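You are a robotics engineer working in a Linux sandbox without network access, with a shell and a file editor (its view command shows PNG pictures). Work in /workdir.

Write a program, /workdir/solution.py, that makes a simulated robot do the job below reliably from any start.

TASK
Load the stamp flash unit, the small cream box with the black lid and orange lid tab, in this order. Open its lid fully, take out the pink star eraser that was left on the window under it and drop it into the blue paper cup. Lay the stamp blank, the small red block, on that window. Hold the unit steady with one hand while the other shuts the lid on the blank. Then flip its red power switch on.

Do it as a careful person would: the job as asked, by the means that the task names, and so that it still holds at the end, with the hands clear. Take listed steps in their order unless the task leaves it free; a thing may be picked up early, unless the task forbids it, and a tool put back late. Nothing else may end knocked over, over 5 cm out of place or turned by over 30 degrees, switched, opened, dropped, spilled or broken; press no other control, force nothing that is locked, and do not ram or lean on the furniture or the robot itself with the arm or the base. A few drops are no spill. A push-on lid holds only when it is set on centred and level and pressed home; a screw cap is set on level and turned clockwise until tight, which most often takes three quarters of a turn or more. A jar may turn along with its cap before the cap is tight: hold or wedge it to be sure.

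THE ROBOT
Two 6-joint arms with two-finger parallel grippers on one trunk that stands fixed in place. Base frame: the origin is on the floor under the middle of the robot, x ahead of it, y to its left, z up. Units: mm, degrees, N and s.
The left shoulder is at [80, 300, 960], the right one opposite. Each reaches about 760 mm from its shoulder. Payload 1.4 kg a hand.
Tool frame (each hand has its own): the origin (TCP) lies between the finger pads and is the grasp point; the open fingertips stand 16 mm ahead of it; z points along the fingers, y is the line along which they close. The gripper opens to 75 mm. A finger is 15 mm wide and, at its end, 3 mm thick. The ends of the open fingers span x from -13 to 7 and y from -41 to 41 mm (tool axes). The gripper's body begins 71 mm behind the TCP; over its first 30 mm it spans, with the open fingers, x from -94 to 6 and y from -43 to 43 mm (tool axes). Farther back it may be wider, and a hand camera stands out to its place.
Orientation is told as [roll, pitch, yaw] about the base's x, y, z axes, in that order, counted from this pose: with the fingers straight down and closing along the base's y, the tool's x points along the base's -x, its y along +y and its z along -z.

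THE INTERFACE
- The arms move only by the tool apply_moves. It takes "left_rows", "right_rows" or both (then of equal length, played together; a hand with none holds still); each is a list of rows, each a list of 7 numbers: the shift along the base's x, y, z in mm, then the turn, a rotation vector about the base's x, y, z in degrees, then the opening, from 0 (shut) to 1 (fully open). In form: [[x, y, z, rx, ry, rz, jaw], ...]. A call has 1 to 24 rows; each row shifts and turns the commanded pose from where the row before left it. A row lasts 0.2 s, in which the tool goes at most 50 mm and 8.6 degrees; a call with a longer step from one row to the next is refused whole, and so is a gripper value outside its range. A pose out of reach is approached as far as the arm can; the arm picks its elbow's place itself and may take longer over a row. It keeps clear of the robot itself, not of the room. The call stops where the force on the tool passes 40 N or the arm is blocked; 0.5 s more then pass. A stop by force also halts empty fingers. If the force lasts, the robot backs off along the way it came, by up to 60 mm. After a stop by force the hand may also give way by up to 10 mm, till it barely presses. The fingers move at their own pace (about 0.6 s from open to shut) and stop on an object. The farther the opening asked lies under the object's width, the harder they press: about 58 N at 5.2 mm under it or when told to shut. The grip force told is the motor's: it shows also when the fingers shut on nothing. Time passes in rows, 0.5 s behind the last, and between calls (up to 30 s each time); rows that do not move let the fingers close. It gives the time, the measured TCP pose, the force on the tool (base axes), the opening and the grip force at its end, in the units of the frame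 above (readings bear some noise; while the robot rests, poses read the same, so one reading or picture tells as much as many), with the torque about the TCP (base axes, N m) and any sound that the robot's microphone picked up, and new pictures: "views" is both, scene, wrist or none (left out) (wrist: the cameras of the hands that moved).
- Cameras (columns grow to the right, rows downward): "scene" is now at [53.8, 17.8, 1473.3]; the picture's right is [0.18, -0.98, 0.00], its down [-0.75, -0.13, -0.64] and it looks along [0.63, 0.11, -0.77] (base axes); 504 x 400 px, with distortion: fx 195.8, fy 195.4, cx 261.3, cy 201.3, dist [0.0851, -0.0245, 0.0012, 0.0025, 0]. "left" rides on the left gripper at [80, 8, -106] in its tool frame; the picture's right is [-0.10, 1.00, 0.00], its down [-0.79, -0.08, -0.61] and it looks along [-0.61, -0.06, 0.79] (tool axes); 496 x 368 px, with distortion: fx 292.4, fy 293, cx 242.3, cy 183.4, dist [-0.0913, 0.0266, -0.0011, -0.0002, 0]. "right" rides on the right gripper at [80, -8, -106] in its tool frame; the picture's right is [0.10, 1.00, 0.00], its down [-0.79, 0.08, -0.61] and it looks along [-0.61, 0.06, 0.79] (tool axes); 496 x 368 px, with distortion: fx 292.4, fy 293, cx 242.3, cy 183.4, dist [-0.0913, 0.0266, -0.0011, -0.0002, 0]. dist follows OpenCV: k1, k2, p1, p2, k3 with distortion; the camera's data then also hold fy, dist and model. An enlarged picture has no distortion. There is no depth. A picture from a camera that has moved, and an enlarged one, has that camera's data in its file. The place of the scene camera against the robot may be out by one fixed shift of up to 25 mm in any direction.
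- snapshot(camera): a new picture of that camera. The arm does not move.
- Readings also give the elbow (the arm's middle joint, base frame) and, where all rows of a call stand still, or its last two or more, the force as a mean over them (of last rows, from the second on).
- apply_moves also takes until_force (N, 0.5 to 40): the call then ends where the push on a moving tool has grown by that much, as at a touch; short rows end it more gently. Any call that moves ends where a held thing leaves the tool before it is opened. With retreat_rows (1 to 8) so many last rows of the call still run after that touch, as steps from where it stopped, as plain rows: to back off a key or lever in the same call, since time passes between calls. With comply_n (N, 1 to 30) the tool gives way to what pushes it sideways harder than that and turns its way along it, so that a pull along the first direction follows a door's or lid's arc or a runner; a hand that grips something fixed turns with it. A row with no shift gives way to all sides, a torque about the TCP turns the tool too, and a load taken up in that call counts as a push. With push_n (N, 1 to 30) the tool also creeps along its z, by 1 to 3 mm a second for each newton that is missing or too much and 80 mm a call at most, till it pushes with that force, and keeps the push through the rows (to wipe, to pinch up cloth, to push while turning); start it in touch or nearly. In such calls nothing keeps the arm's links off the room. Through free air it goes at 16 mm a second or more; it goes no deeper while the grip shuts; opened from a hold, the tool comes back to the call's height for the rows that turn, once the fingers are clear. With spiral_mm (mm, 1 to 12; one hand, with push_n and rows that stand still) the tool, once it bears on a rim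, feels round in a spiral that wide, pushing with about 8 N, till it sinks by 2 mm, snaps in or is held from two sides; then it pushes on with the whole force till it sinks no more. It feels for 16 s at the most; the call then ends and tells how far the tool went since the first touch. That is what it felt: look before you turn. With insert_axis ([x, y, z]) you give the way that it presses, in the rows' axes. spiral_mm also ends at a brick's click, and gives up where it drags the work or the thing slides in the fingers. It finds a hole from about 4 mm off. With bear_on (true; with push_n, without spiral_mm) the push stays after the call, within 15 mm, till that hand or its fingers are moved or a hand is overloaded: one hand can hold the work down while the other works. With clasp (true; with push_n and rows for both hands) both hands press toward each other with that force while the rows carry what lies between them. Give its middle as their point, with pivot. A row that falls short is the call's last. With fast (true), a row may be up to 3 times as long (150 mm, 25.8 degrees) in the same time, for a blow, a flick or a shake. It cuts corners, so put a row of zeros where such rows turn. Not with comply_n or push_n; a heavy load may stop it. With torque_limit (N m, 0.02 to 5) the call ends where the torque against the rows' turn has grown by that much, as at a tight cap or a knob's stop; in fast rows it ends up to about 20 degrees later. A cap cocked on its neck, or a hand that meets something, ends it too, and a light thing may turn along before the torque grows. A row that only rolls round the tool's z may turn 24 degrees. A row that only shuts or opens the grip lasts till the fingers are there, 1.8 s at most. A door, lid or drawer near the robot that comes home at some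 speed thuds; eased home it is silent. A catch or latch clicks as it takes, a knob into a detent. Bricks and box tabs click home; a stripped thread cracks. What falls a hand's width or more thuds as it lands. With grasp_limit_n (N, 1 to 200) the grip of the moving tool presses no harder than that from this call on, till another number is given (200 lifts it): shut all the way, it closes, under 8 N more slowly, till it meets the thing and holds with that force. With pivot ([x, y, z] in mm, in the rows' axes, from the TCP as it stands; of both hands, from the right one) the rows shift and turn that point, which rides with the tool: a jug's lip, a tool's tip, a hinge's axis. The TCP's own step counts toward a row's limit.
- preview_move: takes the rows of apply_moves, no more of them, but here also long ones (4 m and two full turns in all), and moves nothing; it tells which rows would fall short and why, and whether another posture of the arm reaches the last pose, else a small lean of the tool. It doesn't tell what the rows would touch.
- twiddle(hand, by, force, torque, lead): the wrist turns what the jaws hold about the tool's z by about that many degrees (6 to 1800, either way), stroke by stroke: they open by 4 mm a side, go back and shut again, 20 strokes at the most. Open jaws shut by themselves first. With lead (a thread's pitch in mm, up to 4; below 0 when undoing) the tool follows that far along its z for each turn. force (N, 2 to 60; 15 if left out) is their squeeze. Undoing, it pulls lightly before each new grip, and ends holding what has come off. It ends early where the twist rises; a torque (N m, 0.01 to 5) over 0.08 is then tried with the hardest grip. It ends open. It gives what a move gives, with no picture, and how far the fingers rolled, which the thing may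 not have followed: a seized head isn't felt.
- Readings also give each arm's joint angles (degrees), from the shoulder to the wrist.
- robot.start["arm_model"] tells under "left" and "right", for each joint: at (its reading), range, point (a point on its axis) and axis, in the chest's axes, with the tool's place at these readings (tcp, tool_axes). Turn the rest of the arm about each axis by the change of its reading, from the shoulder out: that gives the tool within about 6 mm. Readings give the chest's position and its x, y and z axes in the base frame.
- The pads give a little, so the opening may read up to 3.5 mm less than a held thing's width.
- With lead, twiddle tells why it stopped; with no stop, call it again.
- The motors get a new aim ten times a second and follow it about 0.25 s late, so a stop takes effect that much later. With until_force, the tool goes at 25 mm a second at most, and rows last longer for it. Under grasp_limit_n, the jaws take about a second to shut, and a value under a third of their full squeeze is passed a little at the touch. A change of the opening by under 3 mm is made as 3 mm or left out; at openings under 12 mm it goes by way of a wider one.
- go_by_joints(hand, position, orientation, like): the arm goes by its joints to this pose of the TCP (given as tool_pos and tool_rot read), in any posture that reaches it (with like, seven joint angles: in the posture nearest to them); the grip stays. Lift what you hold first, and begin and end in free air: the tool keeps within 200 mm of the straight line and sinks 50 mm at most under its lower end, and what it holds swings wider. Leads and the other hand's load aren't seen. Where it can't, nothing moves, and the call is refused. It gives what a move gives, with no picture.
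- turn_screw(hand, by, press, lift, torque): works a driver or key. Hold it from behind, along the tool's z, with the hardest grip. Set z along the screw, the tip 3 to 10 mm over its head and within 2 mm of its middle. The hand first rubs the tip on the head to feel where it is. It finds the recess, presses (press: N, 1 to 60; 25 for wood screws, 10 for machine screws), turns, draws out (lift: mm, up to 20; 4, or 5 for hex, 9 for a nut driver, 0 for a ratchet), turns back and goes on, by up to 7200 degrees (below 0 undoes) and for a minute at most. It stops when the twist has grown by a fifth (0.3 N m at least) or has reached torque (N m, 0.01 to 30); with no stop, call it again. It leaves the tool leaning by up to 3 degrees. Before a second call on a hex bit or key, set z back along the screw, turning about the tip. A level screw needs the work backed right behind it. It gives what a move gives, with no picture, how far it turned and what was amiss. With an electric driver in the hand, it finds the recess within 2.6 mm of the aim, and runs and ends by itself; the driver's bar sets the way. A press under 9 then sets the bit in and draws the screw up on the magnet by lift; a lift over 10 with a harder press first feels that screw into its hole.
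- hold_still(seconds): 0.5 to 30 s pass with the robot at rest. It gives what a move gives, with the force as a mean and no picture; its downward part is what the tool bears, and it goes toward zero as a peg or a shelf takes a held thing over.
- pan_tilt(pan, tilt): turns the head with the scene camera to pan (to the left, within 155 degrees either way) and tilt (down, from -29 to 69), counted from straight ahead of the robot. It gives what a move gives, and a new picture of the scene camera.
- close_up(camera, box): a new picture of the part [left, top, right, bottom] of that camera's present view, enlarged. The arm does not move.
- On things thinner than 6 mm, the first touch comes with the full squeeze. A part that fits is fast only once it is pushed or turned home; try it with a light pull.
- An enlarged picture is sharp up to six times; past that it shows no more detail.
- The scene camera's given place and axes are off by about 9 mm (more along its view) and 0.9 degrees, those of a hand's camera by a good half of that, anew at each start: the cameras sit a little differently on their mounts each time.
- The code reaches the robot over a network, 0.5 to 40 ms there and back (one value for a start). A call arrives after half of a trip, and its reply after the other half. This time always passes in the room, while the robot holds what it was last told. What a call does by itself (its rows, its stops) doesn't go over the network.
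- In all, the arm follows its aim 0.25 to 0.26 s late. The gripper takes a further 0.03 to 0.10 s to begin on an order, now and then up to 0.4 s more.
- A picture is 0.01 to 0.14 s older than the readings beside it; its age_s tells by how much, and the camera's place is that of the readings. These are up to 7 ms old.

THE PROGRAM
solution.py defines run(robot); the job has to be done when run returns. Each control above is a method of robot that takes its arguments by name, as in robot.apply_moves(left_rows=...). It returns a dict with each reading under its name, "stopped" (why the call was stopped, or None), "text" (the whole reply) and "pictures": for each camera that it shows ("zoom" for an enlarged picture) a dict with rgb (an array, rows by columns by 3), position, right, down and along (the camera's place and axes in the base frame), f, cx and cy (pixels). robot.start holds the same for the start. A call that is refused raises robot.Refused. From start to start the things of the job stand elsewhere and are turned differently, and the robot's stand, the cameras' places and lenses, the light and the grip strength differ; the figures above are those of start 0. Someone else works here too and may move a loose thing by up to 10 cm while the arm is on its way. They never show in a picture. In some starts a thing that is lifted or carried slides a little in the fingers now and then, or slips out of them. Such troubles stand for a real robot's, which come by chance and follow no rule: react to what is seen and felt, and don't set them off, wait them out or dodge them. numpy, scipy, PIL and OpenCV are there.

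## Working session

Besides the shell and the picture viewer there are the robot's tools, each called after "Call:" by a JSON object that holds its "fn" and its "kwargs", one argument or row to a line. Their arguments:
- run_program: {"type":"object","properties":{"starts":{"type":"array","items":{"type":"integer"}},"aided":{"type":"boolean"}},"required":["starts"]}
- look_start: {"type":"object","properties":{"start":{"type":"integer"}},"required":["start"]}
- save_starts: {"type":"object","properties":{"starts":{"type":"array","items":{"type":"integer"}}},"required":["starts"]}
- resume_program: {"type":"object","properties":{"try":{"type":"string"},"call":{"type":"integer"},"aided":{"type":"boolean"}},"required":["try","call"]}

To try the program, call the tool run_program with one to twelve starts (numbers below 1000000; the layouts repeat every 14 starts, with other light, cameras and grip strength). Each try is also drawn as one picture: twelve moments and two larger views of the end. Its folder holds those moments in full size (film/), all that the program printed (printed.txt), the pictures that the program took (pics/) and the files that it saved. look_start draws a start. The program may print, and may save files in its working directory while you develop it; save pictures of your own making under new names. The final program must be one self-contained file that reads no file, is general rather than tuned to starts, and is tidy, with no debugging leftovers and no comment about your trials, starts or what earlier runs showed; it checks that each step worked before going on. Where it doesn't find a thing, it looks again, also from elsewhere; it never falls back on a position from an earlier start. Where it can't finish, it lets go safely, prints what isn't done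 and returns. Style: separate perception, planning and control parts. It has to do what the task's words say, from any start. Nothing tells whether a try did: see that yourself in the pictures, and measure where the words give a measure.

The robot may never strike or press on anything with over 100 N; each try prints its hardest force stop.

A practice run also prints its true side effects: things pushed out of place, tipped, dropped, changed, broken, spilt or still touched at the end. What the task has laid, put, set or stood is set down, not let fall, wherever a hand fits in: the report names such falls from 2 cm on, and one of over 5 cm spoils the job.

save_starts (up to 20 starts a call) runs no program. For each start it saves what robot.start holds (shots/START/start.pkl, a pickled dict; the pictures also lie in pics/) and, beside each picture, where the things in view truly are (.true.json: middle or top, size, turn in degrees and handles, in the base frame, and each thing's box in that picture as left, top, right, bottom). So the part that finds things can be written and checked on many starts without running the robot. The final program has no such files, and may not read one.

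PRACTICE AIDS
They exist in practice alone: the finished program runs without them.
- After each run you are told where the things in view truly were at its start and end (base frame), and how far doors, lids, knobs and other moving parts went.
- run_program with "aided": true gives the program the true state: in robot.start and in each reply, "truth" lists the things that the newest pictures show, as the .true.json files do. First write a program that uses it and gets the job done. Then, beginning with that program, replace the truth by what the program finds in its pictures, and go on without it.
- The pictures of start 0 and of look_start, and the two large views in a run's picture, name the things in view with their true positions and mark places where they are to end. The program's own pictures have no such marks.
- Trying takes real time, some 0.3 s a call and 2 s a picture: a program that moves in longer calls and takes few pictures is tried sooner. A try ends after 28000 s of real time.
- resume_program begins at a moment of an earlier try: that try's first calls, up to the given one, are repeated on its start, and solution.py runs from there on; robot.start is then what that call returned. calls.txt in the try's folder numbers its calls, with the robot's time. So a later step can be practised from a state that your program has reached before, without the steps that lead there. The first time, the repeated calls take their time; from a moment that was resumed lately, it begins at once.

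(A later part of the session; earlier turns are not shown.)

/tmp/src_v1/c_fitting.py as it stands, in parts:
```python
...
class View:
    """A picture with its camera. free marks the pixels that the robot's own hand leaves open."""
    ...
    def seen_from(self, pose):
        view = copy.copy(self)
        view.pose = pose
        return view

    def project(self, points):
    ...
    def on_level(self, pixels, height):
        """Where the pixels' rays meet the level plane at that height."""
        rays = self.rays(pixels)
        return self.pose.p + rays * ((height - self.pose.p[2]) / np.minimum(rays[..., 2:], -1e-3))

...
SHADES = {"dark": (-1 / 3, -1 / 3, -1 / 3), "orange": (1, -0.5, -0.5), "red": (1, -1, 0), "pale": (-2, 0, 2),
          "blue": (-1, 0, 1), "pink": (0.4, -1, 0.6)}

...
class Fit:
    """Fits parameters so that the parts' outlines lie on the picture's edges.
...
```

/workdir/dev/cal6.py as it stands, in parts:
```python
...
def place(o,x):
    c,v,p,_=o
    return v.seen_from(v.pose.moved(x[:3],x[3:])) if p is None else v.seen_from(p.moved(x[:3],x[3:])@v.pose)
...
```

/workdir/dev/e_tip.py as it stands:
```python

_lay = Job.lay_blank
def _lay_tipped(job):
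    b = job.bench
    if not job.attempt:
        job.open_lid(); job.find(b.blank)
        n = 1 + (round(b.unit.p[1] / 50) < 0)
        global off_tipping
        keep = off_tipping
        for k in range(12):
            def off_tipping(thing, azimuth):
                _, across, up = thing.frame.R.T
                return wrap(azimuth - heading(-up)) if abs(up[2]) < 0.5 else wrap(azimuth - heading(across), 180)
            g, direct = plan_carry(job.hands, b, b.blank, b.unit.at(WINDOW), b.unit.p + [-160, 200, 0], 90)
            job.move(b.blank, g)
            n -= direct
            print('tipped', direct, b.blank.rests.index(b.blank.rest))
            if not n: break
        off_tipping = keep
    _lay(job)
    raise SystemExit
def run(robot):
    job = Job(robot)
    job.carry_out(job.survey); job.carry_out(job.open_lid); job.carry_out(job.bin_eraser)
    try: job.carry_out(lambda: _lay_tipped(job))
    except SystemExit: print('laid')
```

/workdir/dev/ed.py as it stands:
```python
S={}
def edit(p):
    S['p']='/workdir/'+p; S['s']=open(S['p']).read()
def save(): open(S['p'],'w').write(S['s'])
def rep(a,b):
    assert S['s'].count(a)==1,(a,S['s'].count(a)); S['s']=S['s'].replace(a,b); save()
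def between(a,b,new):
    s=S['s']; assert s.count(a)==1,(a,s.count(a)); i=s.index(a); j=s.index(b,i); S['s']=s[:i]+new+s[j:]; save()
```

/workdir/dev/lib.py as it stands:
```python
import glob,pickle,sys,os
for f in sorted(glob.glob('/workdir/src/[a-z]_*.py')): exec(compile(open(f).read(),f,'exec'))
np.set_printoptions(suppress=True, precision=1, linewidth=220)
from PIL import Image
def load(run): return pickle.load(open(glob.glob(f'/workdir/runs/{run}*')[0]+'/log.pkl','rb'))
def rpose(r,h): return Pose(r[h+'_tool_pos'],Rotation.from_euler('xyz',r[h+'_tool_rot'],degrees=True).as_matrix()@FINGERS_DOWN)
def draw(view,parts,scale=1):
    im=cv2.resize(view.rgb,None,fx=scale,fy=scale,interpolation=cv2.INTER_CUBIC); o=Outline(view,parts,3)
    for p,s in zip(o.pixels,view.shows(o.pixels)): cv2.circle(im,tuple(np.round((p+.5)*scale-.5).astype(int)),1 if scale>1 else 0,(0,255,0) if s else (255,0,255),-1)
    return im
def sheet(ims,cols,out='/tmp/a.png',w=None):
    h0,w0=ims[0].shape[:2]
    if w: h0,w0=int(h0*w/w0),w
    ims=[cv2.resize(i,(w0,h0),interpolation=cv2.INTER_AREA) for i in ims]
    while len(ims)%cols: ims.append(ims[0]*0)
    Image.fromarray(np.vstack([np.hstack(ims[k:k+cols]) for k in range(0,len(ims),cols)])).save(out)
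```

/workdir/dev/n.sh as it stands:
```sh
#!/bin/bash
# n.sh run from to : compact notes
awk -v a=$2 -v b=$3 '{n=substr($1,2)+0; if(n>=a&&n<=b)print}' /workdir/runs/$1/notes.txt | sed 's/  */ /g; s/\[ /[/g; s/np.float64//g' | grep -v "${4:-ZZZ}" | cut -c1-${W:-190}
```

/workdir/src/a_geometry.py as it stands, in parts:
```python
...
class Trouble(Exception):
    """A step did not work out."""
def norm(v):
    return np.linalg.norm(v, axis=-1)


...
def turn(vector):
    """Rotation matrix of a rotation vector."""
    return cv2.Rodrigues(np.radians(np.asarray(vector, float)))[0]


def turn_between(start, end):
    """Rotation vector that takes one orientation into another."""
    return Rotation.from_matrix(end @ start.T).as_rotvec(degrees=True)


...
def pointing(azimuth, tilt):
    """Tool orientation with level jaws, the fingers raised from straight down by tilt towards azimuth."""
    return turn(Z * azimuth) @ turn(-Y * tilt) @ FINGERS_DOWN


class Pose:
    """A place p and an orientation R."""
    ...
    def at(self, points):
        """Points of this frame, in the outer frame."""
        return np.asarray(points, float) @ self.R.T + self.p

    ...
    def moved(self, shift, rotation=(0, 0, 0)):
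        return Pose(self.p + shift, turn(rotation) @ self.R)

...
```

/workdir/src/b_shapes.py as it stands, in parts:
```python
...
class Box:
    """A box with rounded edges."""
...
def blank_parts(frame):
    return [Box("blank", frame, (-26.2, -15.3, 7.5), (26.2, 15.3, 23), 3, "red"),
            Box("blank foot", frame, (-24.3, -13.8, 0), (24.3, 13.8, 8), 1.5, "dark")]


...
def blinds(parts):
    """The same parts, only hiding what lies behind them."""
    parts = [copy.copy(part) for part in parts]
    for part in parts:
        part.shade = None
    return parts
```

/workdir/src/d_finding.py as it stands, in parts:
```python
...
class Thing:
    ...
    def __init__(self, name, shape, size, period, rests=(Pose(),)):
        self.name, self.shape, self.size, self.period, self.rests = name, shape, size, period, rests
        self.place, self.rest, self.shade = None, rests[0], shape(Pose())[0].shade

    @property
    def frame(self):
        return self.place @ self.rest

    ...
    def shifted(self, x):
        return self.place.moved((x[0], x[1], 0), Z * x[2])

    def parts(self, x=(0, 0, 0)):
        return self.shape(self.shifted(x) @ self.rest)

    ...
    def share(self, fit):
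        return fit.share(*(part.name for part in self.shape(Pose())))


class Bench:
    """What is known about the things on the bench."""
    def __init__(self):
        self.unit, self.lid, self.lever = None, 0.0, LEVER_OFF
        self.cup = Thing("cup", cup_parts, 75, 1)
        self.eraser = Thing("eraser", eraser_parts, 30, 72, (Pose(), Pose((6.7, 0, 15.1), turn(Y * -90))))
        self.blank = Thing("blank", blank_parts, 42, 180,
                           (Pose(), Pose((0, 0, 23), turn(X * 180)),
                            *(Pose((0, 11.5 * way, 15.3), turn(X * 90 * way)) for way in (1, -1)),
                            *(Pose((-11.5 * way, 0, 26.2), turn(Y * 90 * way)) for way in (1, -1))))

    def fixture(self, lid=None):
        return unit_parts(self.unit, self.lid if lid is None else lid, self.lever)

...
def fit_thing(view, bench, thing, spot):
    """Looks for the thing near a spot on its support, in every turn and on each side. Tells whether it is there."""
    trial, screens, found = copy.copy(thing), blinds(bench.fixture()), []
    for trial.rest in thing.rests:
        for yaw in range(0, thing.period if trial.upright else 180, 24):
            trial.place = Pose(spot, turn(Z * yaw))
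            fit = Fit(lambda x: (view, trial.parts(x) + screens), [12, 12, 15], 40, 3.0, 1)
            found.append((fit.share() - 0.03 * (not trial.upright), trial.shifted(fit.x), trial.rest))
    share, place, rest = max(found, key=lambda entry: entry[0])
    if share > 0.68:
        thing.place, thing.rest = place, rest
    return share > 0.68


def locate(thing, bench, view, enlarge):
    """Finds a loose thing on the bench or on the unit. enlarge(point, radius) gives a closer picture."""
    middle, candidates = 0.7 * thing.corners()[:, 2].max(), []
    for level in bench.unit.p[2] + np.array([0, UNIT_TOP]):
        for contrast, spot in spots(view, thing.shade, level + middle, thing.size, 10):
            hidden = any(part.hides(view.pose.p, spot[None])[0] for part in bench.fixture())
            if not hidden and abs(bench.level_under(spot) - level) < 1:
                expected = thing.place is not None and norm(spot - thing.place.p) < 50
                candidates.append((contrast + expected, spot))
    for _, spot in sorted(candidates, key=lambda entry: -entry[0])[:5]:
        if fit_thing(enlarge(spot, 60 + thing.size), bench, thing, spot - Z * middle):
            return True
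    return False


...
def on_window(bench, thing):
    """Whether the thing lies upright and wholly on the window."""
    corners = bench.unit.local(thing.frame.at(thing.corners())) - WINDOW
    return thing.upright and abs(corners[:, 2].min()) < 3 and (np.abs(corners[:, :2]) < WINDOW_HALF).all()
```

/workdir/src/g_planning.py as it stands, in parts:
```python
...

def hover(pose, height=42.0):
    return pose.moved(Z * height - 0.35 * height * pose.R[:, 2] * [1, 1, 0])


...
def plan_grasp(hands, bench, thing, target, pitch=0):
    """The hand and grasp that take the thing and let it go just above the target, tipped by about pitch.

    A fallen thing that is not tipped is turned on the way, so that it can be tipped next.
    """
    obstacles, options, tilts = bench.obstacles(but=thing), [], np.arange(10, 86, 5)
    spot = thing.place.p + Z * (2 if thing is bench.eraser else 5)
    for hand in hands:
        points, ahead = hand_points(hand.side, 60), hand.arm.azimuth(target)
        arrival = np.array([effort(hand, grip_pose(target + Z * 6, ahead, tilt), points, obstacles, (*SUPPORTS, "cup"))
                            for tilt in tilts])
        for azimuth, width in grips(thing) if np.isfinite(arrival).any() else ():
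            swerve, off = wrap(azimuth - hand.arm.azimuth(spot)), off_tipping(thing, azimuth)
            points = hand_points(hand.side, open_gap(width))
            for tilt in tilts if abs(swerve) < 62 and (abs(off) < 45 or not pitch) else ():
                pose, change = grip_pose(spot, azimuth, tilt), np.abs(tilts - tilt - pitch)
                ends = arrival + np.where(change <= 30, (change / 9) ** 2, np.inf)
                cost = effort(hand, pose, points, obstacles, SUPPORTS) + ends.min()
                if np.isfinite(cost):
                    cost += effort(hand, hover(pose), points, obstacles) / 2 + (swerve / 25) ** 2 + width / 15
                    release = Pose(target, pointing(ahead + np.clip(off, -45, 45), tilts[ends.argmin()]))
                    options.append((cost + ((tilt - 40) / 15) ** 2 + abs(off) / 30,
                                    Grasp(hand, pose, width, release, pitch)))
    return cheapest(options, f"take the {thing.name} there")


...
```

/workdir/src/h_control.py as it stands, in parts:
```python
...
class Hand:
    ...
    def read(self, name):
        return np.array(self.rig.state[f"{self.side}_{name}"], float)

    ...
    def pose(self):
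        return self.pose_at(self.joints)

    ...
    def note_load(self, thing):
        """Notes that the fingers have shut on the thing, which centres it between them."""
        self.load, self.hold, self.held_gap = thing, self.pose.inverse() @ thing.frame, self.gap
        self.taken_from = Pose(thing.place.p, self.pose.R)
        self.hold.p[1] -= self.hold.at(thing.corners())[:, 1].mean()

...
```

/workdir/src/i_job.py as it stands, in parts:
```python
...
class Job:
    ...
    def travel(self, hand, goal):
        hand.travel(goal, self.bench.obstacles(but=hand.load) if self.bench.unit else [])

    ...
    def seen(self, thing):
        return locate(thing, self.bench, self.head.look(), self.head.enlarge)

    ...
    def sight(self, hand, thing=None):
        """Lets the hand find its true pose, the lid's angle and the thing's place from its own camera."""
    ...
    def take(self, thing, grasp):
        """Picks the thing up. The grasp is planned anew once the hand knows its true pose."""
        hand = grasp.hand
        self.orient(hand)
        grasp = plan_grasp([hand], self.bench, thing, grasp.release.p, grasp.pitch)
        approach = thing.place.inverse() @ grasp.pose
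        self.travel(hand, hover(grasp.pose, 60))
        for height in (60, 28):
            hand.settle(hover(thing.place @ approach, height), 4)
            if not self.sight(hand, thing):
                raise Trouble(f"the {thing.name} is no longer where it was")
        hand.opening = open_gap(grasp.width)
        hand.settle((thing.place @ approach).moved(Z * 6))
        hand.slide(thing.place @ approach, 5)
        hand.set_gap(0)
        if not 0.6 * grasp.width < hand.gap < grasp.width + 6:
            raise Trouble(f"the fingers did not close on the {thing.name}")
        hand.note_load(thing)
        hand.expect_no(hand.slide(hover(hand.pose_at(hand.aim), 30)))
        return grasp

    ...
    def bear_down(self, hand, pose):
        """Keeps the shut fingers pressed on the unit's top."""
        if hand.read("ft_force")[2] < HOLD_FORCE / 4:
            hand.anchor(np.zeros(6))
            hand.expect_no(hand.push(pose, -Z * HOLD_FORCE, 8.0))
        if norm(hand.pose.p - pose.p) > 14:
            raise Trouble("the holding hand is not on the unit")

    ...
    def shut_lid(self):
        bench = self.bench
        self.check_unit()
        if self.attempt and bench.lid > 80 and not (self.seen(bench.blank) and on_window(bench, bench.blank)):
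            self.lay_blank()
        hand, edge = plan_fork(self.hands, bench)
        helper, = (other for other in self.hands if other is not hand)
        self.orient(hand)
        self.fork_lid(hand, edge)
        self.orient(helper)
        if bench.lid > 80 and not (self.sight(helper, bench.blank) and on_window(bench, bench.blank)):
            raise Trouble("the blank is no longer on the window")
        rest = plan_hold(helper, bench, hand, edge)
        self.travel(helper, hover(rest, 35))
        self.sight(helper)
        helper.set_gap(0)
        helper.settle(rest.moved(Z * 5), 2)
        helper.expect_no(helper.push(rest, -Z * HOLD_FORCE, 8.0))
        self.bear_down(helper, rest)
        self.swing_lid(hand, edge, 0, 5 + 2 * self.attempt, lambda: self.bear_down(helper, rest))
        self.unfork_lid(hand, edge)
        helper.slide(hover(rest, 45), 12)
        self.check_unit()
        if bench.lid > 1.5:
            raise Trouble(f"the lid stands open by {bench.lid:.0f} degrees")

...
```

```bash
cd /workdir/dev; W=170 ./n.sh 014_start1 44 62; echo; W=150 ./n.sh 014_start9 100 165 "travel\|gap\|fit_unit\|=="; ls ../runs/014_start9/d1[0-4]*
```

```text
[44] settle left [-63. 103.9 217.8] err [1.1 1.3 2.2] [-0.7 -0.2 -0.2] n 1
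[46] travel left err [2.4 1.5 1.9]
[47] gap left 75.00 74.90 0.10
[48] fit_unit True [668.7 -112.6 881. ] -44.80 lid 99.63 -24.00 share 0.97 bod117/123 but18/18 dis27/28 lev9/10 lid85/86 pla22/23 tab30/32 win71/72
[48] == bin_eraser 0 t 73.50
[48] == open_lid 0 t 73.50
[49] fit_unit True [668.7 -112.5 881. ] -44.80 lid 99.58 -24.00 share 0.96 bod117/123 but18/18 dis28/28 lev9/10 lid85/86 pla21/23 tab30/32 win69/72
[51] thing cup True [569.8 -343.8 881. ] u [92.8 -233.7 0. ] -3 0
[53] thing eraser False [588. 92. 881.]
[54] thing eraser False [368. 412. 881.]
[55] thing eraser False [364. 496. 881.]
[56] thing eraser True [665.3 -42.3 961. ] u [-51.9 47.5 80. ] -29 0
[56] grasp right tilt 55.00 w 34.00 rel 55.00 pitch 0 to [92.8 -233.7 90. ] az 25.21 -4.90
[56] == take 0 t 73.50
[57] travel right err [2.2 0.3 -1.8]
[58] fix right OK [-67.7 -158.2 174.4] d [8.6 -14.4 1.2] [0.2 0.8 -0.3] x [0.1 0. 0. 0. ] share 0.97 bod131/141 but16/16 dis36/36 lev10/12 lid53/53 pla28/29 tab0/0 win85/
[58] grasp right tilt 55.00 w 34.00 rel 55.00 pitch 0 to [92.8 -233.7 90. ] az 25.21 -4.90
[58] PRINT bin_eraser: the right hand cannot reach [646. -51. 1037.]
[58] == bin_eraser 1 t 82.20
[58] == open_lid 1 t 82.20
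[59] travel right err [-1.6 -1.8 0.9]
[60] gap right 75.00 75.00 0.00
[61] fit_unit True [668.7 -112.5 881. ] -44.80 lid 99.61 -24.00 share 0.97 bod117/123 but18/18 dis28/28 lev9/10 lid85/86 pla22/23 tab30/32 win67/67

[100] hold [-2. 0.4 2.6 -1.2] share 0.97 bla44/44 bla23/25
[100] fix left OK [-40. -4. 173.3] d [-3.1 3.5 -5.5] [1.2 0.3 0.4] x [-0.3 0. 0. 0. ] share 0.85 bod32/51 but21/23 lid86/93 tab0/1 win22/22
[101] settle left [-12.2 0. 106.4] err [-0.6 0.1 1.6] [0.1 0. -0.3] n 1
[108] thing blank True [622.2 44.1 959.8] u [-11.6 1.9 80. ] 66 3
[108] PRINT tipped True 3
[111] thing blank True [622.2 44.1 959.8] u [-11.6 1.9 80. ] 66 3
[111] grasp left tilt 50.00 w 52.40 rel 45.00 pitch 0 to [-254.6 28. 0. ] az -24.21 -54.08
[113] fix left OK [-154.5 -56.5 179.4] d [1.1 0.3 1.6] [-0.5 -0.1 0.6] x [0.3 0. 0. 0. ] share 0.90 bod109/113 but22/22 dis27/32 lev11/12 lid46/56 pla
[113] grasp left tilt 50.00 w 52.40 rel 45.00 pitch 0 to [-254.6 28. 0. ] az -24.21 -54.08
[115] settle left [-30.2 -5.2 160.3] err [2.3 1.1 1.2] [-0.2 -0.3 -0.1] n 1
[116] fix left OK [-27.8 -5.3 160.2] d [0.1 -1.2 -1.3] [0.4 0.1 -0.1] x [-0.2 1.4 -0.3 -0.5] share 0.79 bla34/36 bla10/12 bod53/64 but23/23 lid34/63 t
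[117] settle left [-21.1 -1.3 128.3] err [1.7 1.3 1.6] [0.2 -0.2 0.2] n 1
[118] fix left OK [-18.5 -0.9 128.9] d [1. -0.9 -0.9] [-0.2 -0.2 -0. ] x [-0.1 -0.2 -0.3 -0.1] share 0.80 bla36/36 bla10/10 bod16/51 but22/23 lid30/40
[121] settle left [-14. 1. 106.3] err [1.9 2. -2.9] [-0.2 0. -0.3] n 3
[127] hold [0.7 -0. -2.1 1.6] share 1.00 bla42/42
[127] fix left FAIL [-264.8 31.6 47.7] d [0. 0. 0.] [0. 0. 0.] x [-0.3 0. 0. 0. ] share 0.51 bod42/86 but0/0 lev0/8 lid41/83 tab0/0 win37/57
[128] settle left [-257.1 28.3 25.6] err [0.8 0.2 1.8] [-0.2 0.1 -0. ] n 1
[135] thing blank True [472.8 238.6 879.8] u [-254.8 33.4 0. ] 37 3
[135] grasp left tilt 40.00 w 23.00 rel 40.00 pitch 0 to [-254.6 28. 0. ] az 36.65 -54.08
[137] fix left OK [-157.5 -54.9 175.4] d [-0.9 0.7 1.7] [-0.2 0. 0.3] x [0.1 0. 0. 0. ] share 0.90 bod104/106 but17/17 dis28/32 lev11/12 lid43/53 pla1
[137] grasp left tilt 40.00 w 23.00 rel 40.00 pitch 0 to [-254.6 28. 0. ] az 36.65 -54.08
[139] settle left [-257.4 16. 81.4] err [-0.2 0.7 0.6] [0. 0. 0.2] n 1
[140] fix left FAIL [-257.5 16.7 82. ] d [0. 0. 0.] [0. 0. 0.] x [0. 0. 0. 0.] share 0.35 bla0/36 bla0/19 bod22/37 lid16/16
[140] PRINT <lambda>: the blank is no longer where it was
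[145] thing blank True [471.1 183.8 879.8] u [-217.2 -6.4 0. ] 37 3
[145] grasp left tilt 40.00 w 23.00 rel 40.00 pitch 0 to [-254.6 28. 0. ] az 37.20 -54.08
[147] fix left OK [-156.4 -57.2 171.5] d [-0.3 0.2 0. ] [-0. 0. -0.1] x [0.2 0. 0. 0. ] share 0.90 bod105/106 but21/22 dis28/32 lev11/12 lid39/51 pla1
[147] grasp left tilt 40.00 w 23.00 rel 40.00 pitch 0 to [-254.6 28. 0. ] az 37.20 -54.08
[149] settle left [-219.6 -23.8 81.4] err [-1.4 -0.4 -1.6] [0. 0.3 0.2] n 1
[150] fix left OK [-220.4 -25.7 79.5] d [0.6 -1.4 -0.3] [-0.4 0.4 -0. ] x [-0.3 -0.9 1. 0.5] share 0.74 bla36/36 bla16/19 bod9/41 lid22/23 win27/29
[151] settle left [-219.9 -16.6 49.4] err [-1.6 -0.7 -2.2] [0.3 0.2 -0. ] n 1
[152] fix left OK [-222.1 -18.7 47.8] d [-0.6 -1.3 0.5] [0.2 0. -0.2] x [0.2 -0.7 1.7 -0.1] share 0.70 bla29/36 bla16/19 bod20/39 lid13/13 win13/23
[155] settle left [-220.8 -9.7 27.4] err [1.9 1.4 -4.4] [0.2 -0.7 -0. ] n 3
[161] hold [7.1 -2.5 10.3 -9.6] share 0.63 bla38/54 bla8/19
[161] fix left OK [-265. 30.1 47.9] d [-0.1 2.3 0.7] [-0.1 -0. 0.5] x [0. 0. 0. 0.] share 0.73 bod25/40 but10/11 lev6/6 lid0/0 win28/37
[165] settle left [-257. 30.9 44.2] err [2.4 1.9 3.3] [-0.3 -0.4 -0.4] n 4
../runs/014_start9/d100_fix.png
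../runs/014_start9/d108_blank.png
../runs/014_start9/d109_unit.png
../runs/014_start9/d111_blank.png
../runs/014_start9/d113_fix.png
../runs/014_start9/d116_fix.png
../runs/014_start9/d118_fix.png
../runs/014_start9/d127_fix.png
../runs/014_start9/d135_blank.png
../runs/014_start9/d137_fix.png
../runs/014_start9/d140_fix.png
../runs/014_start9/d143_unit.png
../runs/014_start9/d145_blank.png
../runs/014_start9/d147_fix.png
```

```bash
cd /workdir/dev; W=150 ./n.sh 014_start9 155 200 "travel\|fit_unit\|==" | head -24; cd ../runs/014_start9; ls pics | grep -v json | awk -F_ '{print $0}' | sed -n '58,75p' | tr '\n' ' '; python3 - <<'EOF'
import sys; sys.path.insert(0,'/workdir/dev')
from lib import *
log=load('014_start9'); ims=[]
for i in (108,135,161)+tuple(range(170,176)):
    p=log[i][2].get('pictures',{})
    for k,v in p.items():
        if k!='scene': ims.append(np.asarray(v['rgb'])); print(i,k,[ (t['centre'],t.get('size')) for t in log[i][2].get('truth',[]) if 'blank' in t['name']])
ims=ims[:5]+[np.array(Image.open('/workdir/runs/014_start9/d161_fix.png'))]
sheet(ims,3,w=420)
EOF
```

```text
[155] settle left [-220.8 -9.7 27.4] err [1.9 1.4 -4.4] [0.2 -0.7 -0. ] n 3
[158] gap left 0.00 22.60 28.30
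[161] hold [7.1 -2.5 10.3 -9.6] share 0.63 bla38/54 bla8/19
[161] fix left OK [-265. 30.1 47.9] d [-0.1 2.3 0.7] [-0.1 -0. 0.5] x [0. 0. 0. 0.] share 0.73 bod25/40 but10/11 lev6/6 lid0/0 win28/37
[165] settle left [-257. 30.9 44.2] err [2.4 1.9 3.3] [-0.3 -0.4 -0.4] n 4
[167] gap left 48.20 48.50 0.00
[170] gap left 75.00 75.10 0.10
[172] thing blank False [488. 252. 879.8]
[173] thing blank False [688. -568. 879.8]
[174] thing blank False [628. 544. 879.8]
[175] thing blank False [280. 200. 879.8]
[176] thing blank False [280. 148. 879.8]
[180] thing blank False [488. 252. 879.8]
[181] thing blank False [624. 544. 879.8]
[182] thing blank False [280. 220. 879.8]
[183] thing blank False [280. 168. 879.8]
[184] thing blank False [280. 272. 879.8]
[188] thing blank False [488. 252. 879.8]
[189] thing blank False [688. -560. 879.8]
[190] thing blank False [280. 180. 879.8]
[191] thing blank False [280. 128. 879.8]
[192] thing blank False [620. -60. 959.8]
[196] thing blank False [488. 252. 879.8]
[197] thing blank False [696. -572. 879.8]
200_scene.png 201_zoom.png 202_zoom.png 203_zoom.png 204_zoom.png 205_zoom.png 206_scene.png 207_zoom.png 208_scene.png 209_zoom.png 210_zoom.png 211_zoom.png 212_zoom.png 213_zoom.png 214_scene.png 215_zoom.png 216_scene.png 217_zoom.png 108 zoom [([612.0, 60.0, 976.0], [54.0, 32.0, 23.0])]
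135 zoom [([462.0, 254.0, 896.0], [54.0, 32.0, 23.0])]
161 left [([455.0, 259.0, 907.0], [54.0, 32.0, 23.0])]
172 zoom [([464.0, 257.0, 896.0], [54.0, 32.0, 23.0])]
173 zoom [([464.0, 257.0, 896.0], [54.0, 32.0, 23.0])]
174 zoom [([464.0, 257.0, 896.0], [54.0, 32.0, 23.0])]
175 zoom [([464.0, 257.0, 896.0], [54.0, 32.0, 23.0])]
```

View /tmp/a.png

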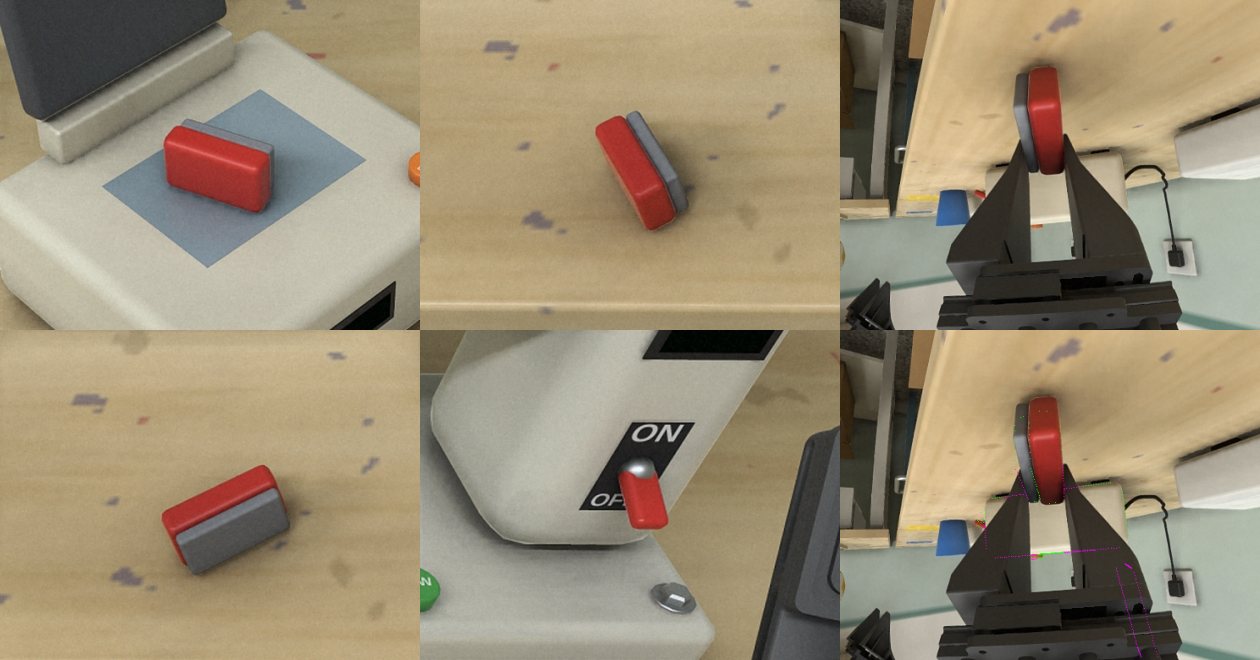

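```bash
cd /workdir/dev; cat > t6.py <<'EOF'
from lib import *
import re,time
def cases():
    for run in sorted(glob.glob('/workdir/runs/01[124]_*')):
        log=pickle.load(open(run+'/log.pkl','rb')); notes=open(run+'/notes.txt').read().split('\n'); unit=None; lid=0; n=0
        for l in notes:
            f=lambda s:np.array(s.split(),float)
            m=re.search(r'fit_unit True \[(.*?)\] (\S+) lid (\S+)',l)
            if m: unit=Pose(f(m[1]),turn(Z*float(m[2]))); lid=float(m[3])
            m=re.search(r'^\[(\d+)\].*thing blank (\w+) \[(.*?)\]',l)
            if m and unit is not None and 'zoom' in log[int(m[1])][2]['pictures'] and (n<12):
                n+=1; yield run[-10:],int(m[1]),log[int(m[1])][2],unit,lid,f(m[3]),m[2]
def one(c):
    run,i,r,unit,lid,spot,ok=c; v=View(r['pictures']['zoom']); b=Bench(); b.unit=unit; b.lid=lid; b.cup.place=None
    spot=v.on_level(v.size/2.,spot[2]+16)-Z*16
    res=[]; th=b.blank; trial=copy.copy(th); screens=blinds(b.fixture())
    for trial.rest in th.rests:
        best=0
        for yaw in range(0,180,24):
            trial.place=Pose(spot,turn(Z*yaw)); fit=Fit(lambda x:(v,trial.parts(x)+screens),[12,12,15],REACH,3.0,1); best=max(best,fit.share())
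        res.append(best)
    t=[t['centre'] for t in r.get('truth',[]) if 'blank' in t['name']]
    return f'{run} {i} {ok} '+' '.join(f'{s:.2f}' for s in res)+f' {spot} {t}'
REACH=55
if __name__=='__main__':
    from multiprocessing import Pool
    C=list(cases()); C=[c for c in C if '14_' in c[0]]+[c for c in C if '14_' not in c[0]][::2]
    print(*Pool(2).map(one,C),sep='\n')
EOF
cat > /tmp/e.py <<'EOF'
from ed import *
edit('src/c_fitting.py')
rep('"pink": (0.4, -1, 0.6)}','"pink": (0.4, -1, 0.6), "grey": (-0.93, -0.33, 0.26)}')
edit('src/b_shapes.py')
rep('(24.3, 13.8, 8), 1.5, "dark")','(24.3, 13.8, 8), 1.5, "grey")')
edit('src/d_finding.py')
rep('[12, 12, 15], 40, 3.0, 1)','[12, 12, 15], 55, 3.0, 1)')
EOF
PYTHONPATH=. python3 /tmp/e.py; time python3 t6.py
```

```text
014_start9 85 True 0.84 0.53 0.38 0.31 0.30 0.29 [441.9 260.  879.8] [[435.0, 272.0, 891.0]]
014_start9 108 True 0.37 0.37 0.56 0.99 0.46 0.35 [608.1  53.  959.8] [[612.0, 60.0, 976.0]]
014_start9 111 True 0.34 0.39 0.55 0.99 0.45 0.32 [613.4  53.2 959.8] [[612.0, 60.0, 976.0]]
014_start9 135 True 0.30 0.22 0.35 0.78 0.44 0.24 [465.6 247.6 879.8] [[462.0, 254.0, 896.0]]
014_start9 145 True 0.24 0.29 0.35 0.94 0.44 0.21 [469.4 196.9 879.8] [[461.0, 199.0, 896.0]]
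014_start9 172 False 0.52 0.29 0.77 0.45 0.41 0.35 [480.5 256.7 879.8] [[464.0, 257.0, 896.0]]
014_start9 173 False 0.23 0.31 0.30 0.32 0.42 0.42 [ 671.6 -547.7  879.8] [[464.0, 257.0, 896.0]]
014_start9 174 False 0.25 0.30 0.24 0.38 0.42 0.42 [620.8 546.9 879.8] [[464.0, 257.0, 896.0]]
014_start9 175 False 0.21 0.25 0.19 0.34 0.24 0.25 [275.6 204.9 879.8] [[464.0, 257.0, 896.0]]
014_start9 176 False 0.20 0.23 0.20 0.32 0.31 0.30 [276.2 153.  879.8] [[464.0, 257.0, 896.0]]
014_start9 180 False 0.52 0.29 0.81 0.41 0.38 0.39 [479.3 263.6 879.8] [[464.0, 257.0, 896.0]]
014_start9 181 False 0.24 0.30 0.31 0.45 0.41 0.41 [611.6 551.2 879.8] [[464.0, 257.0, 896.0]]
011_start2 92 True 0.63 0.35 0.30 0.32 0.21 0.23 [483.9 204.6 881.4] [[477.0, 172.0, 891.0]]
011_start4 94 True 0.65 0.62 0.46 0.60 0.25 0.22 [554.9 236.3 879.7] [[595.0, 232.0, 891.0]]
011_start4 130 True 0.54 0.39 0.38 0.25 0.20 0.20 [680.   62.8 959.7] [[725.0, 53.0, 971.0]]
011_start5 114 True 0.69 0.39 0.31 0.24 0.21 0.21 [ 628.4 -122.6  960.5] [[626.0, -100.0, 971.0]]
011_start6 135 True 0.56 0.38 0.30 0.31 0.23 0.17 [676.6 -89.2 959.4] [[678.0, -96.0, 971.0]]
011_start7 113 True 0.44 0.37 0.27 0.34 0.21 0.21 [712.7 -26.  960.7] [[678.0, -49.0, 971.0]]
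12_start10 98 True 0.61 0.47 0.29 0.36 0.24 0.32 [441.3 153.8 881.3] [[449.0, 147.0, 891.0]]
12_start11 86 True 0.63 0.35 0.49 0.18 0.25 0.18 [549.9 110.7 879.7] [[579.0, 131.0, 891.0]]
12_start12 86 True 0.92 0.39 0.46 0.30 0.17 0.23 [570.9 181.5 880.8] [[573.0, 177.0, 891.0]]
12_start13 88 True 0.79 0.52 0.32 0.25 0.29 0.29 [466.  322.8 880.6] [[492.0, 313.0, 891.0]]
12_start20 88 True 0.83 0.31 0.20 0.24 0.23 0.23 [530.6  72.8 880.9] [[534.0, 76.0, 891.0]]
012_start8 88 True 0.63 0.42 0.28 0.27 0.25 0.21 [521.2 192.8 879.7] [[540.0, 217.0, 891.0]]
012_start9 85 True 0.84 0.53 0.41 0.33 0.29 0.29 [442.1 264.2 879.8] [[435.0, 272.0, 891.0]]
real	0m20.272s
user	0m37.896s
sys	0m0.514s
```

```bash
cd /workdir/dev; grep " unit " ../runs/011_start7/notes.txt | cut -c1-150; python3 - <<'EOF'
from ed import *
edit('dev/t6.py')
rep("            m=re.search(r'fit_unit","            m=re.search(r'  unit .*\\) \\[(.*?)\\] share',l)\n            if m: err=f(m[1])\n            m=re.search(r'fit_unit")
rep("f(m[3]),m[2]","err,f(m[3]),m[2]")
rep("lid,spot,ok=c; v=View(r['pictures']['zoom']);","lid,err,spot,ok=c; v=View(r['pictures']['zoom']); v=v.seen_from(v.pose.moved(err[:3],err[3:]));")
rep("REACH=55","REACH=55\nif len(sys.argv)>1: SHADES['grey']=eval(sys.argv[1])")
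rep("+f' {spot} {t}'","")
EOF
python3 t6.py > /tmp/1; python3 t6.py "(-1/3,-1/3,-1/3)" | cut -d' ' -f4- > /tmp/2;  python3 t6.py "(-0.65,-0.35,0)" | cut -d' ' -f4- > /tmp/3; paste -d'|' /tmp/1 /tmp/2 /tmp/3
```

```text
[11]   unit (array([684.8, -37.1, 880.7]), np.float64(-44.9)) [ 0.   0.  -6.7 -0.4  0.4  0. ] share 0.93 bod168/171 but30/30 dis50/50 lev13/14 lid128/
[188] PRINT Done: the eraser is in the cup, the blank lies under the shut lid, and the unit is on.
014_start9 85 True 0.81 0.56 0.34 0.31 0.29 0.27|0.84 0.51 0.37 0.31 0.30 0.29|0.81 0.53 0.32 0.31 0.32 0.30
014_start9 108 True 0.45 0.44 0.46 0.97 0.49 0.35|0.45 0.46 0.41 0.97 0.48 0.35|0.44 0.46 0.46 0.97 0.49 0.35
014_start9 111 True 0.39 0.44 0.51 0.97 0.46 0.31|0.48 0.48 0.44 0.97 0.45 0.28|0.39 0.46 0.48 0.97 0.48 0.31
014_start9 135 True 0.30 0.22 0.35 0.83 0.45 0.23|0.30 0.41 0.35 0.72 0.32 0.23|0.32 0.41 0.35 0.77 0.41 0.23
014_start9 145 True 0.24 0.30 0.35 0.96 0.44 0.23|0.26 0.41 0.35 0.82 0.39 0.32|0.24 0.36 0.35 0.90 0.39 0.31
014_start9 172 False 0.46 0.32 0.72 0.44 0.38 0.35|0.44 0.29 0.50 0.42 0.41 0.37|0.44 0.38 0.55 0.42 0.39 0.37
014_start9 173 False 0.23 0.25 0.39 0.39 0.38 0.38|0.23 0.27 0.31 0.32 0.39 0.38|0.23 0.27 0.34 0.34 0.39 0.38
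014_start9 174 False 0.23 0.30 0.37 0.42 0.38 0.39|0.21 0.31 0.32 0.41 0.38 0.41|0.21 0.30 0.35 0.41 0.38 0.41
014_start9 175 False 0.23 0.27 0.19 0.35 0.25 0.30|0.20 0.23 0.20 0.34 0.24 0.21|0.20 0.27 0.19 0.34 0.25 0.21
014_start9 176 False 0.20 0.24 0.20 0.37 0.30 0.25|0.22 0.24 0.37 0.35 0.32 0.23|0.20 0.24 0.24 0.34 0.27 0.25
014_start9 180 False 0.48 0.29 0.81 0.41 0.32 0.37|0.54 0.29 0.50 0.41 0.32 0.39|0.49 0.31 0.56 0.41 0.34 0.39
014_start9 181 False 0.25 0.31 0.31 0.44 0.41 0.41|0.25 0.28 0.28 0.35 0.41 0.41|0.24 0.32 0.30 0.37 0.41 0.41
011_start2 92 True 1.00 0.45 0.28 0.27 0.25 0.21|0.99 0.48 0.45 0.45 0.21 0.20|1.00 0.48 0.42 0.41 0.24 0.23
011_start4 94 True 0.98 0.56 0.51 0.59 0.21 0.26|0.98 0.58 0.51 0.59 0.24 0.27|0.98 0.56 0.51 0.59 0.23 0.27
011_start4 130 True 0.82 0.38 0.32 0.27 0.20 0.23|0.83 0.44 0.33 0.30 0.25 0.18|0.82 0.36 0.31 0.25 0.23 0.21
011_start5 114 True 0.77 0.38 0.31 0.24 0.21 0.24|0.80 0.39 0.34 0.41 0.25 0.23|0.80 0.38 0.31 0.24 0.21 0.24
011_start6 135 True 0.80 0.37 0.32 0.32 0.24 0.17|0.82 0.42 0.35 0.32 0.25 0.21|0.80 0.37 0.32 0.32 0.24 0.18
011_start7 113 True 0.77 0.38 0.23 0.32 0.23 0.17|0.79 0.37 0.30 0.45 0.25 0.24|0.79 0.38 0.24 0.34 0.25 0.27
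12_start10 98 True 0.97 0.47 0.33 0.36 0.21 0.28|0.97 0.50 0.35 0.39 0.26 0.31|0.97 0.50 0.36 0.39 0.24 0.32
12_start11 86 True 0.97 0.32 0.49 0.27 0.22 0.18|0.96 0.51 0.42 0.30 0.28 0.20|0.97 0.42 0.49 0.28 0.25 0.21
12_start12 86 True 0.94 0.39 0.44 0.30 0.19 0.21|0.96 0.51 0.50 0.31 0.23 0.21|0.96 0.36 0.51 0.28 0.18 0.20
12_start13 88 True 0.86 0.49 0.49 0.25 0.21 0.21|0.90 0.53 0.46 0.28 0.29 0.24|0.87 0.53 0.49 0.27 0.24 0.23
12_start20 88 True 0.96 0.37 0.24 0.35 0.20 0.23|0.96 0.39 0.49 0.49 0.25 0.21|0.97 0.39 0.30 0.45 0.24 0.21
012_start8 88 True 0.77 0.40 0.28 0.25 0.22 0.20|0.77 0.61 0.31 0.28 0.35 0.23|0.77 0.53 0.31 0.27 0.29 0.21
012_start9 85 True 0.83 0.60 0.32 0.31 0.32 0.26|0.80 0.57 0.34 0.33 0.34 0.33|0.84 0.60 0.34 0.34 0.32 0.32
```

```bash
cd /workdir/dev; cat > t7.py <<'EOF'
from t6 import *
def prep(c):
    run,i,r,unit,lid,err,spot,ok=c; v=View(r['pictures']['zoom']); v=v.seen_from(v.pose.moved(err[:3],err[3:])); b=Bench(); b.unit=unit; b.lid=lid
    spot=v.on_level(v.size/2.,spot[2]+16)-Z*16
    return (v,b) if fit_thing(v,b,b.blank,spot) else None
if __name__=='__main__':
    C=[c for c in cases() if (c[0][-1],c[1]) in (('7',113),('8',88),('9',172),('9',135),('5',114),('2',92))][:6]; ims=[]
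    for c in C:
        v,b=prep(c); im=draw(v,b.blank.parts(),2); x,y=(v.project(b.blank.frame.at(Z*10))*2).astype(int); ims.append(im[max(y-170,0):y+170,max(x-200,0):x+200])
    sheet(ims,3,w=400)
EOF
python3 t7.py
```

```text
(no output)
```

View /tmp/a.png

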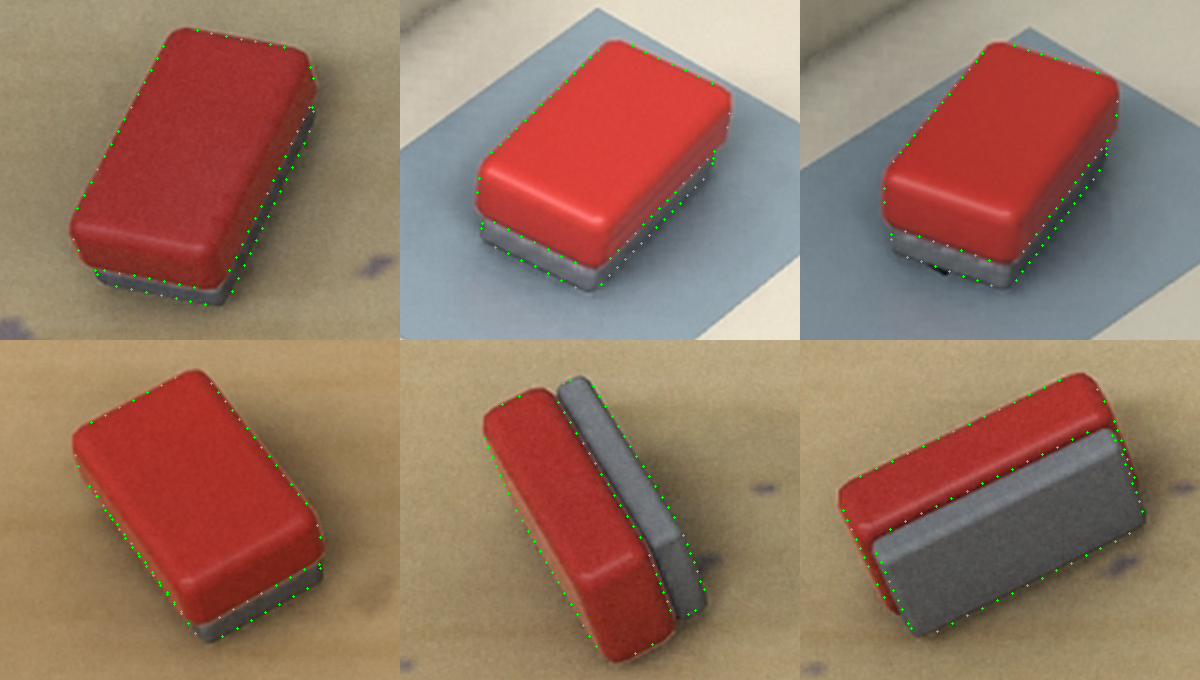

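```bash
cd /workdir/dev; cat > t8.py <<'EOF'
from t7 import *
def shp(frame,d):
    return [Box("blank", frame, (-26.2-d[0], -15.3-d[1], 7.5+d[2]), (26.2+d[0], 15.3+d[1], 23+d[3]), 3, "red"),
            Box("blank foot", frame, (-24.3-d[4], -13.8-d[5], 0), (24.3+d[4], 13.8+d[5], 8), 1.5, "grey")]
from multiprocessing import Pool
P=[p for p in Pool(2).map(prep,[c for c in cases() if c[-1]=='True' or c[1] in (172,180)][::2]) if p]
def sc(d): 
    s=[Fit(lambda x:(v,shp(b.blank.shifted(x)@b.blank.rest,d)+blinds(b.fixture())),[2,2,2],6,3.0,1).share() for v,b in P]; return np.mean(s),min(s)
d=np.zeros(6); best=sc(d); print(len(P),best)
for step in (0.5,0.25):
  for k in range(6):
    for s in (step,-step):
        while True:
            e=d.copy(); e[k]+=s; r=sc(e)
            if r[0]>best[0]+0.002: d,best=e,r
            else: break
print(d.round(2).tolist(),best)
EOF
time python3 t8.py
```

```text
17 (np.float64(0.8800366275537408), np.float64(0.7464788732394366))
[0.25, 0.0, 0.0, -0.25, 0.5, 0.0] (np.float64(0.9107075237149802), np.float64(0.7887323943661971))
real	0m26.658s
user	0m37.872s
sys	0m1.202s
```

```bash
cd /workdir/dev; cat > /tmp/e.py <<'EOF'
from ed import *
edit('src/b_shapes.py')
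rep('(-26.2, -15.3, 7.5), (26.2, 15.3, 23)','(-26.5, -15.3, 7.5), (26.5, 15.3, 22.8)')
rep('(-24.3, -13.8, 0), (24.3, 13.8, 8)','(-24.8, -13.8, 0), (24.8, 13.8, 8)')
edit('src/d_finding.py')
rep('Pose((0, 0, 23), turn(X * 180))','Pose((0, 0, 22.8), turn(X * 180))')
rep('0, 26.2)','0, 26.5)')
rep('''        self.place, self.rest, self.shade = None, rests[0], shape(Pose())[0].shade
''','''        self.place, self.rest, self.shade = None, rests[0], shape(Pose())[0].shade
        self.tried = []
''')
rep('''    if share > 0.68:
        thing.place, thing.rest = place, rest
    return share > 0.68''','''    if share > 0.64:
        thing.place, thing.rest = place, rest
    return share > 0.64''')
rep('''                expected = thing.place is not None and norm(spot - thing.place.p) < 50
                candidates.append((contrast + expected, spot))
    for _, spot in sorted(candidates, key=lambda entry: -entry[0])[:5]:''','''                nearness = np.exp(-norm((spot - (thing.place or bench.unit).p)[:2]) / 150)
                candidates.append((contrast * (1 + 4 * nearness), spot))
    for _, spot in sorted(candidates, key=lambda entry: -entry[0])[:6]:''')
edit('src/g_planning.py')
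rep('''def hover(pose, height=42.0):
    return pose.moved(Z * height - 0.35 * height * pose.R[:, 2] * [1, 1, 0])''','''def hover(pose, height=60.0):
    return pose.moved(Z * height - 0.55 * height * pose.R[:, 2] * [1, 1, 0])''')
rep('''                    release = Pose(target, pointing(''','''                    cost += 8 * sum(norm(old.p - pose.p) + 2 * norm(turn_between(old.R, pose.R)) < 25 for old in thing.tried)
                    release = Pose(target, pointing(''')
edit('src/i_job.py')
rep('''        self.travel(hand, hover(grasp.pose, 60))
''','''        thing.tried.append(grasp.pose)
        self.travel(hand, hover(grasp.pose))
''')
rep('''        hand.note_load(thing)
''','''        hand.note_load(thing)
        thing.tried.clear()
''')
rep('''        if bench.lid > 80 and not (self.sight(helper, bench.blank) and on_window(bench, bench.blank)):
            raise Trouble("the blank is no longer on the window")
''','')
rep('''        self.bear_down(helper, rest)
        self.swing_lid''','''        self.bear_down(helper, rest)
        if self.attempt < 2 and bench.lid > 80 and self.seen(bench.blank) and not on_window(bench, bench.blank):
            raise Trouble("the blank is no longer on the window")
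        self.swing_lid''')
edit('dev/e_tip.py')
rep("    except SystemExit: print('laid')","    except SystemExit: print('laid')\n    except Trouble: pass")
EOF
PYTHONPATH=. python3 /tmp/e.py; python3 t2.py | cut -d'|' -f2,3; ./build.sh dev/e_tip.py
```

```text
 eraser l t55 sw-0 j3=53 c24 w34 rel55 | blank l t45 sw45 j3=102 c22 w31 rel55 
 eraser r t55 sw-0 j3=52 c30 w34 rel55 | blank l t45 sw21 j3=82 c22 w53 rel75 
 eraser r t50 sw-6 j3=55 c37 w34 rel50 | blank l t45 sw5 j3=120 c22 w31 rel60 
 eraser l t70 sw3 j3=48 c9 w34 rel70 | blank l t45 sw6 j3=79 c22 w53 rel70 
 eraser l t70 sw3 j3=48 c9 w34 rel75 | blank l t45 sw25 j3=86 c22 w53 rel70 
 eraser r t45 sw-2 j3=53 c45 w34 rel45 | blank l t45 sw-46 j3=107 c22 w31 rel65 
 eraser r t55 sw-0 j3=52 c30 w34 rel55 | blank r t45 sw22 j3=60 c22 w53 rel55 
 eraser r t60 sw-4 j3=54 c23 w34 rel60 | blank l t45 sw-19 j3=80 c22 w31 rel70 
 eraser l t70 sw3 j3=48 c9 w34 rel70 | blank l t45 sw47 j3=91 c22 w31 rel70 
 eraser l t55 sw6 j3=68 c24 w34 rel60 | blank l t45 sw21 j3=131 c22 w53 rel50 
 eraser r t50 sw-6 j3=55 c37 w34 rel50 | blank r t45 sw-3 j3=74 c22 w53 rel50 
 eraser r t60 sw-4 j3=54 c23 w34 rel60 | blank l t45 sw-31 j3=81 c22 w31 rel70 
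 eraser r t55 sw-0 j3=52 c30 w34 rel55 | blank l t45 sw-34 j3=86 c22 w31 rel75 
 eraser l t55 sw6 j3=67 c24 w34 rel60 | blank l t45 sw9 j3=121 c22 w53 rel50 
1720 solution.py
```

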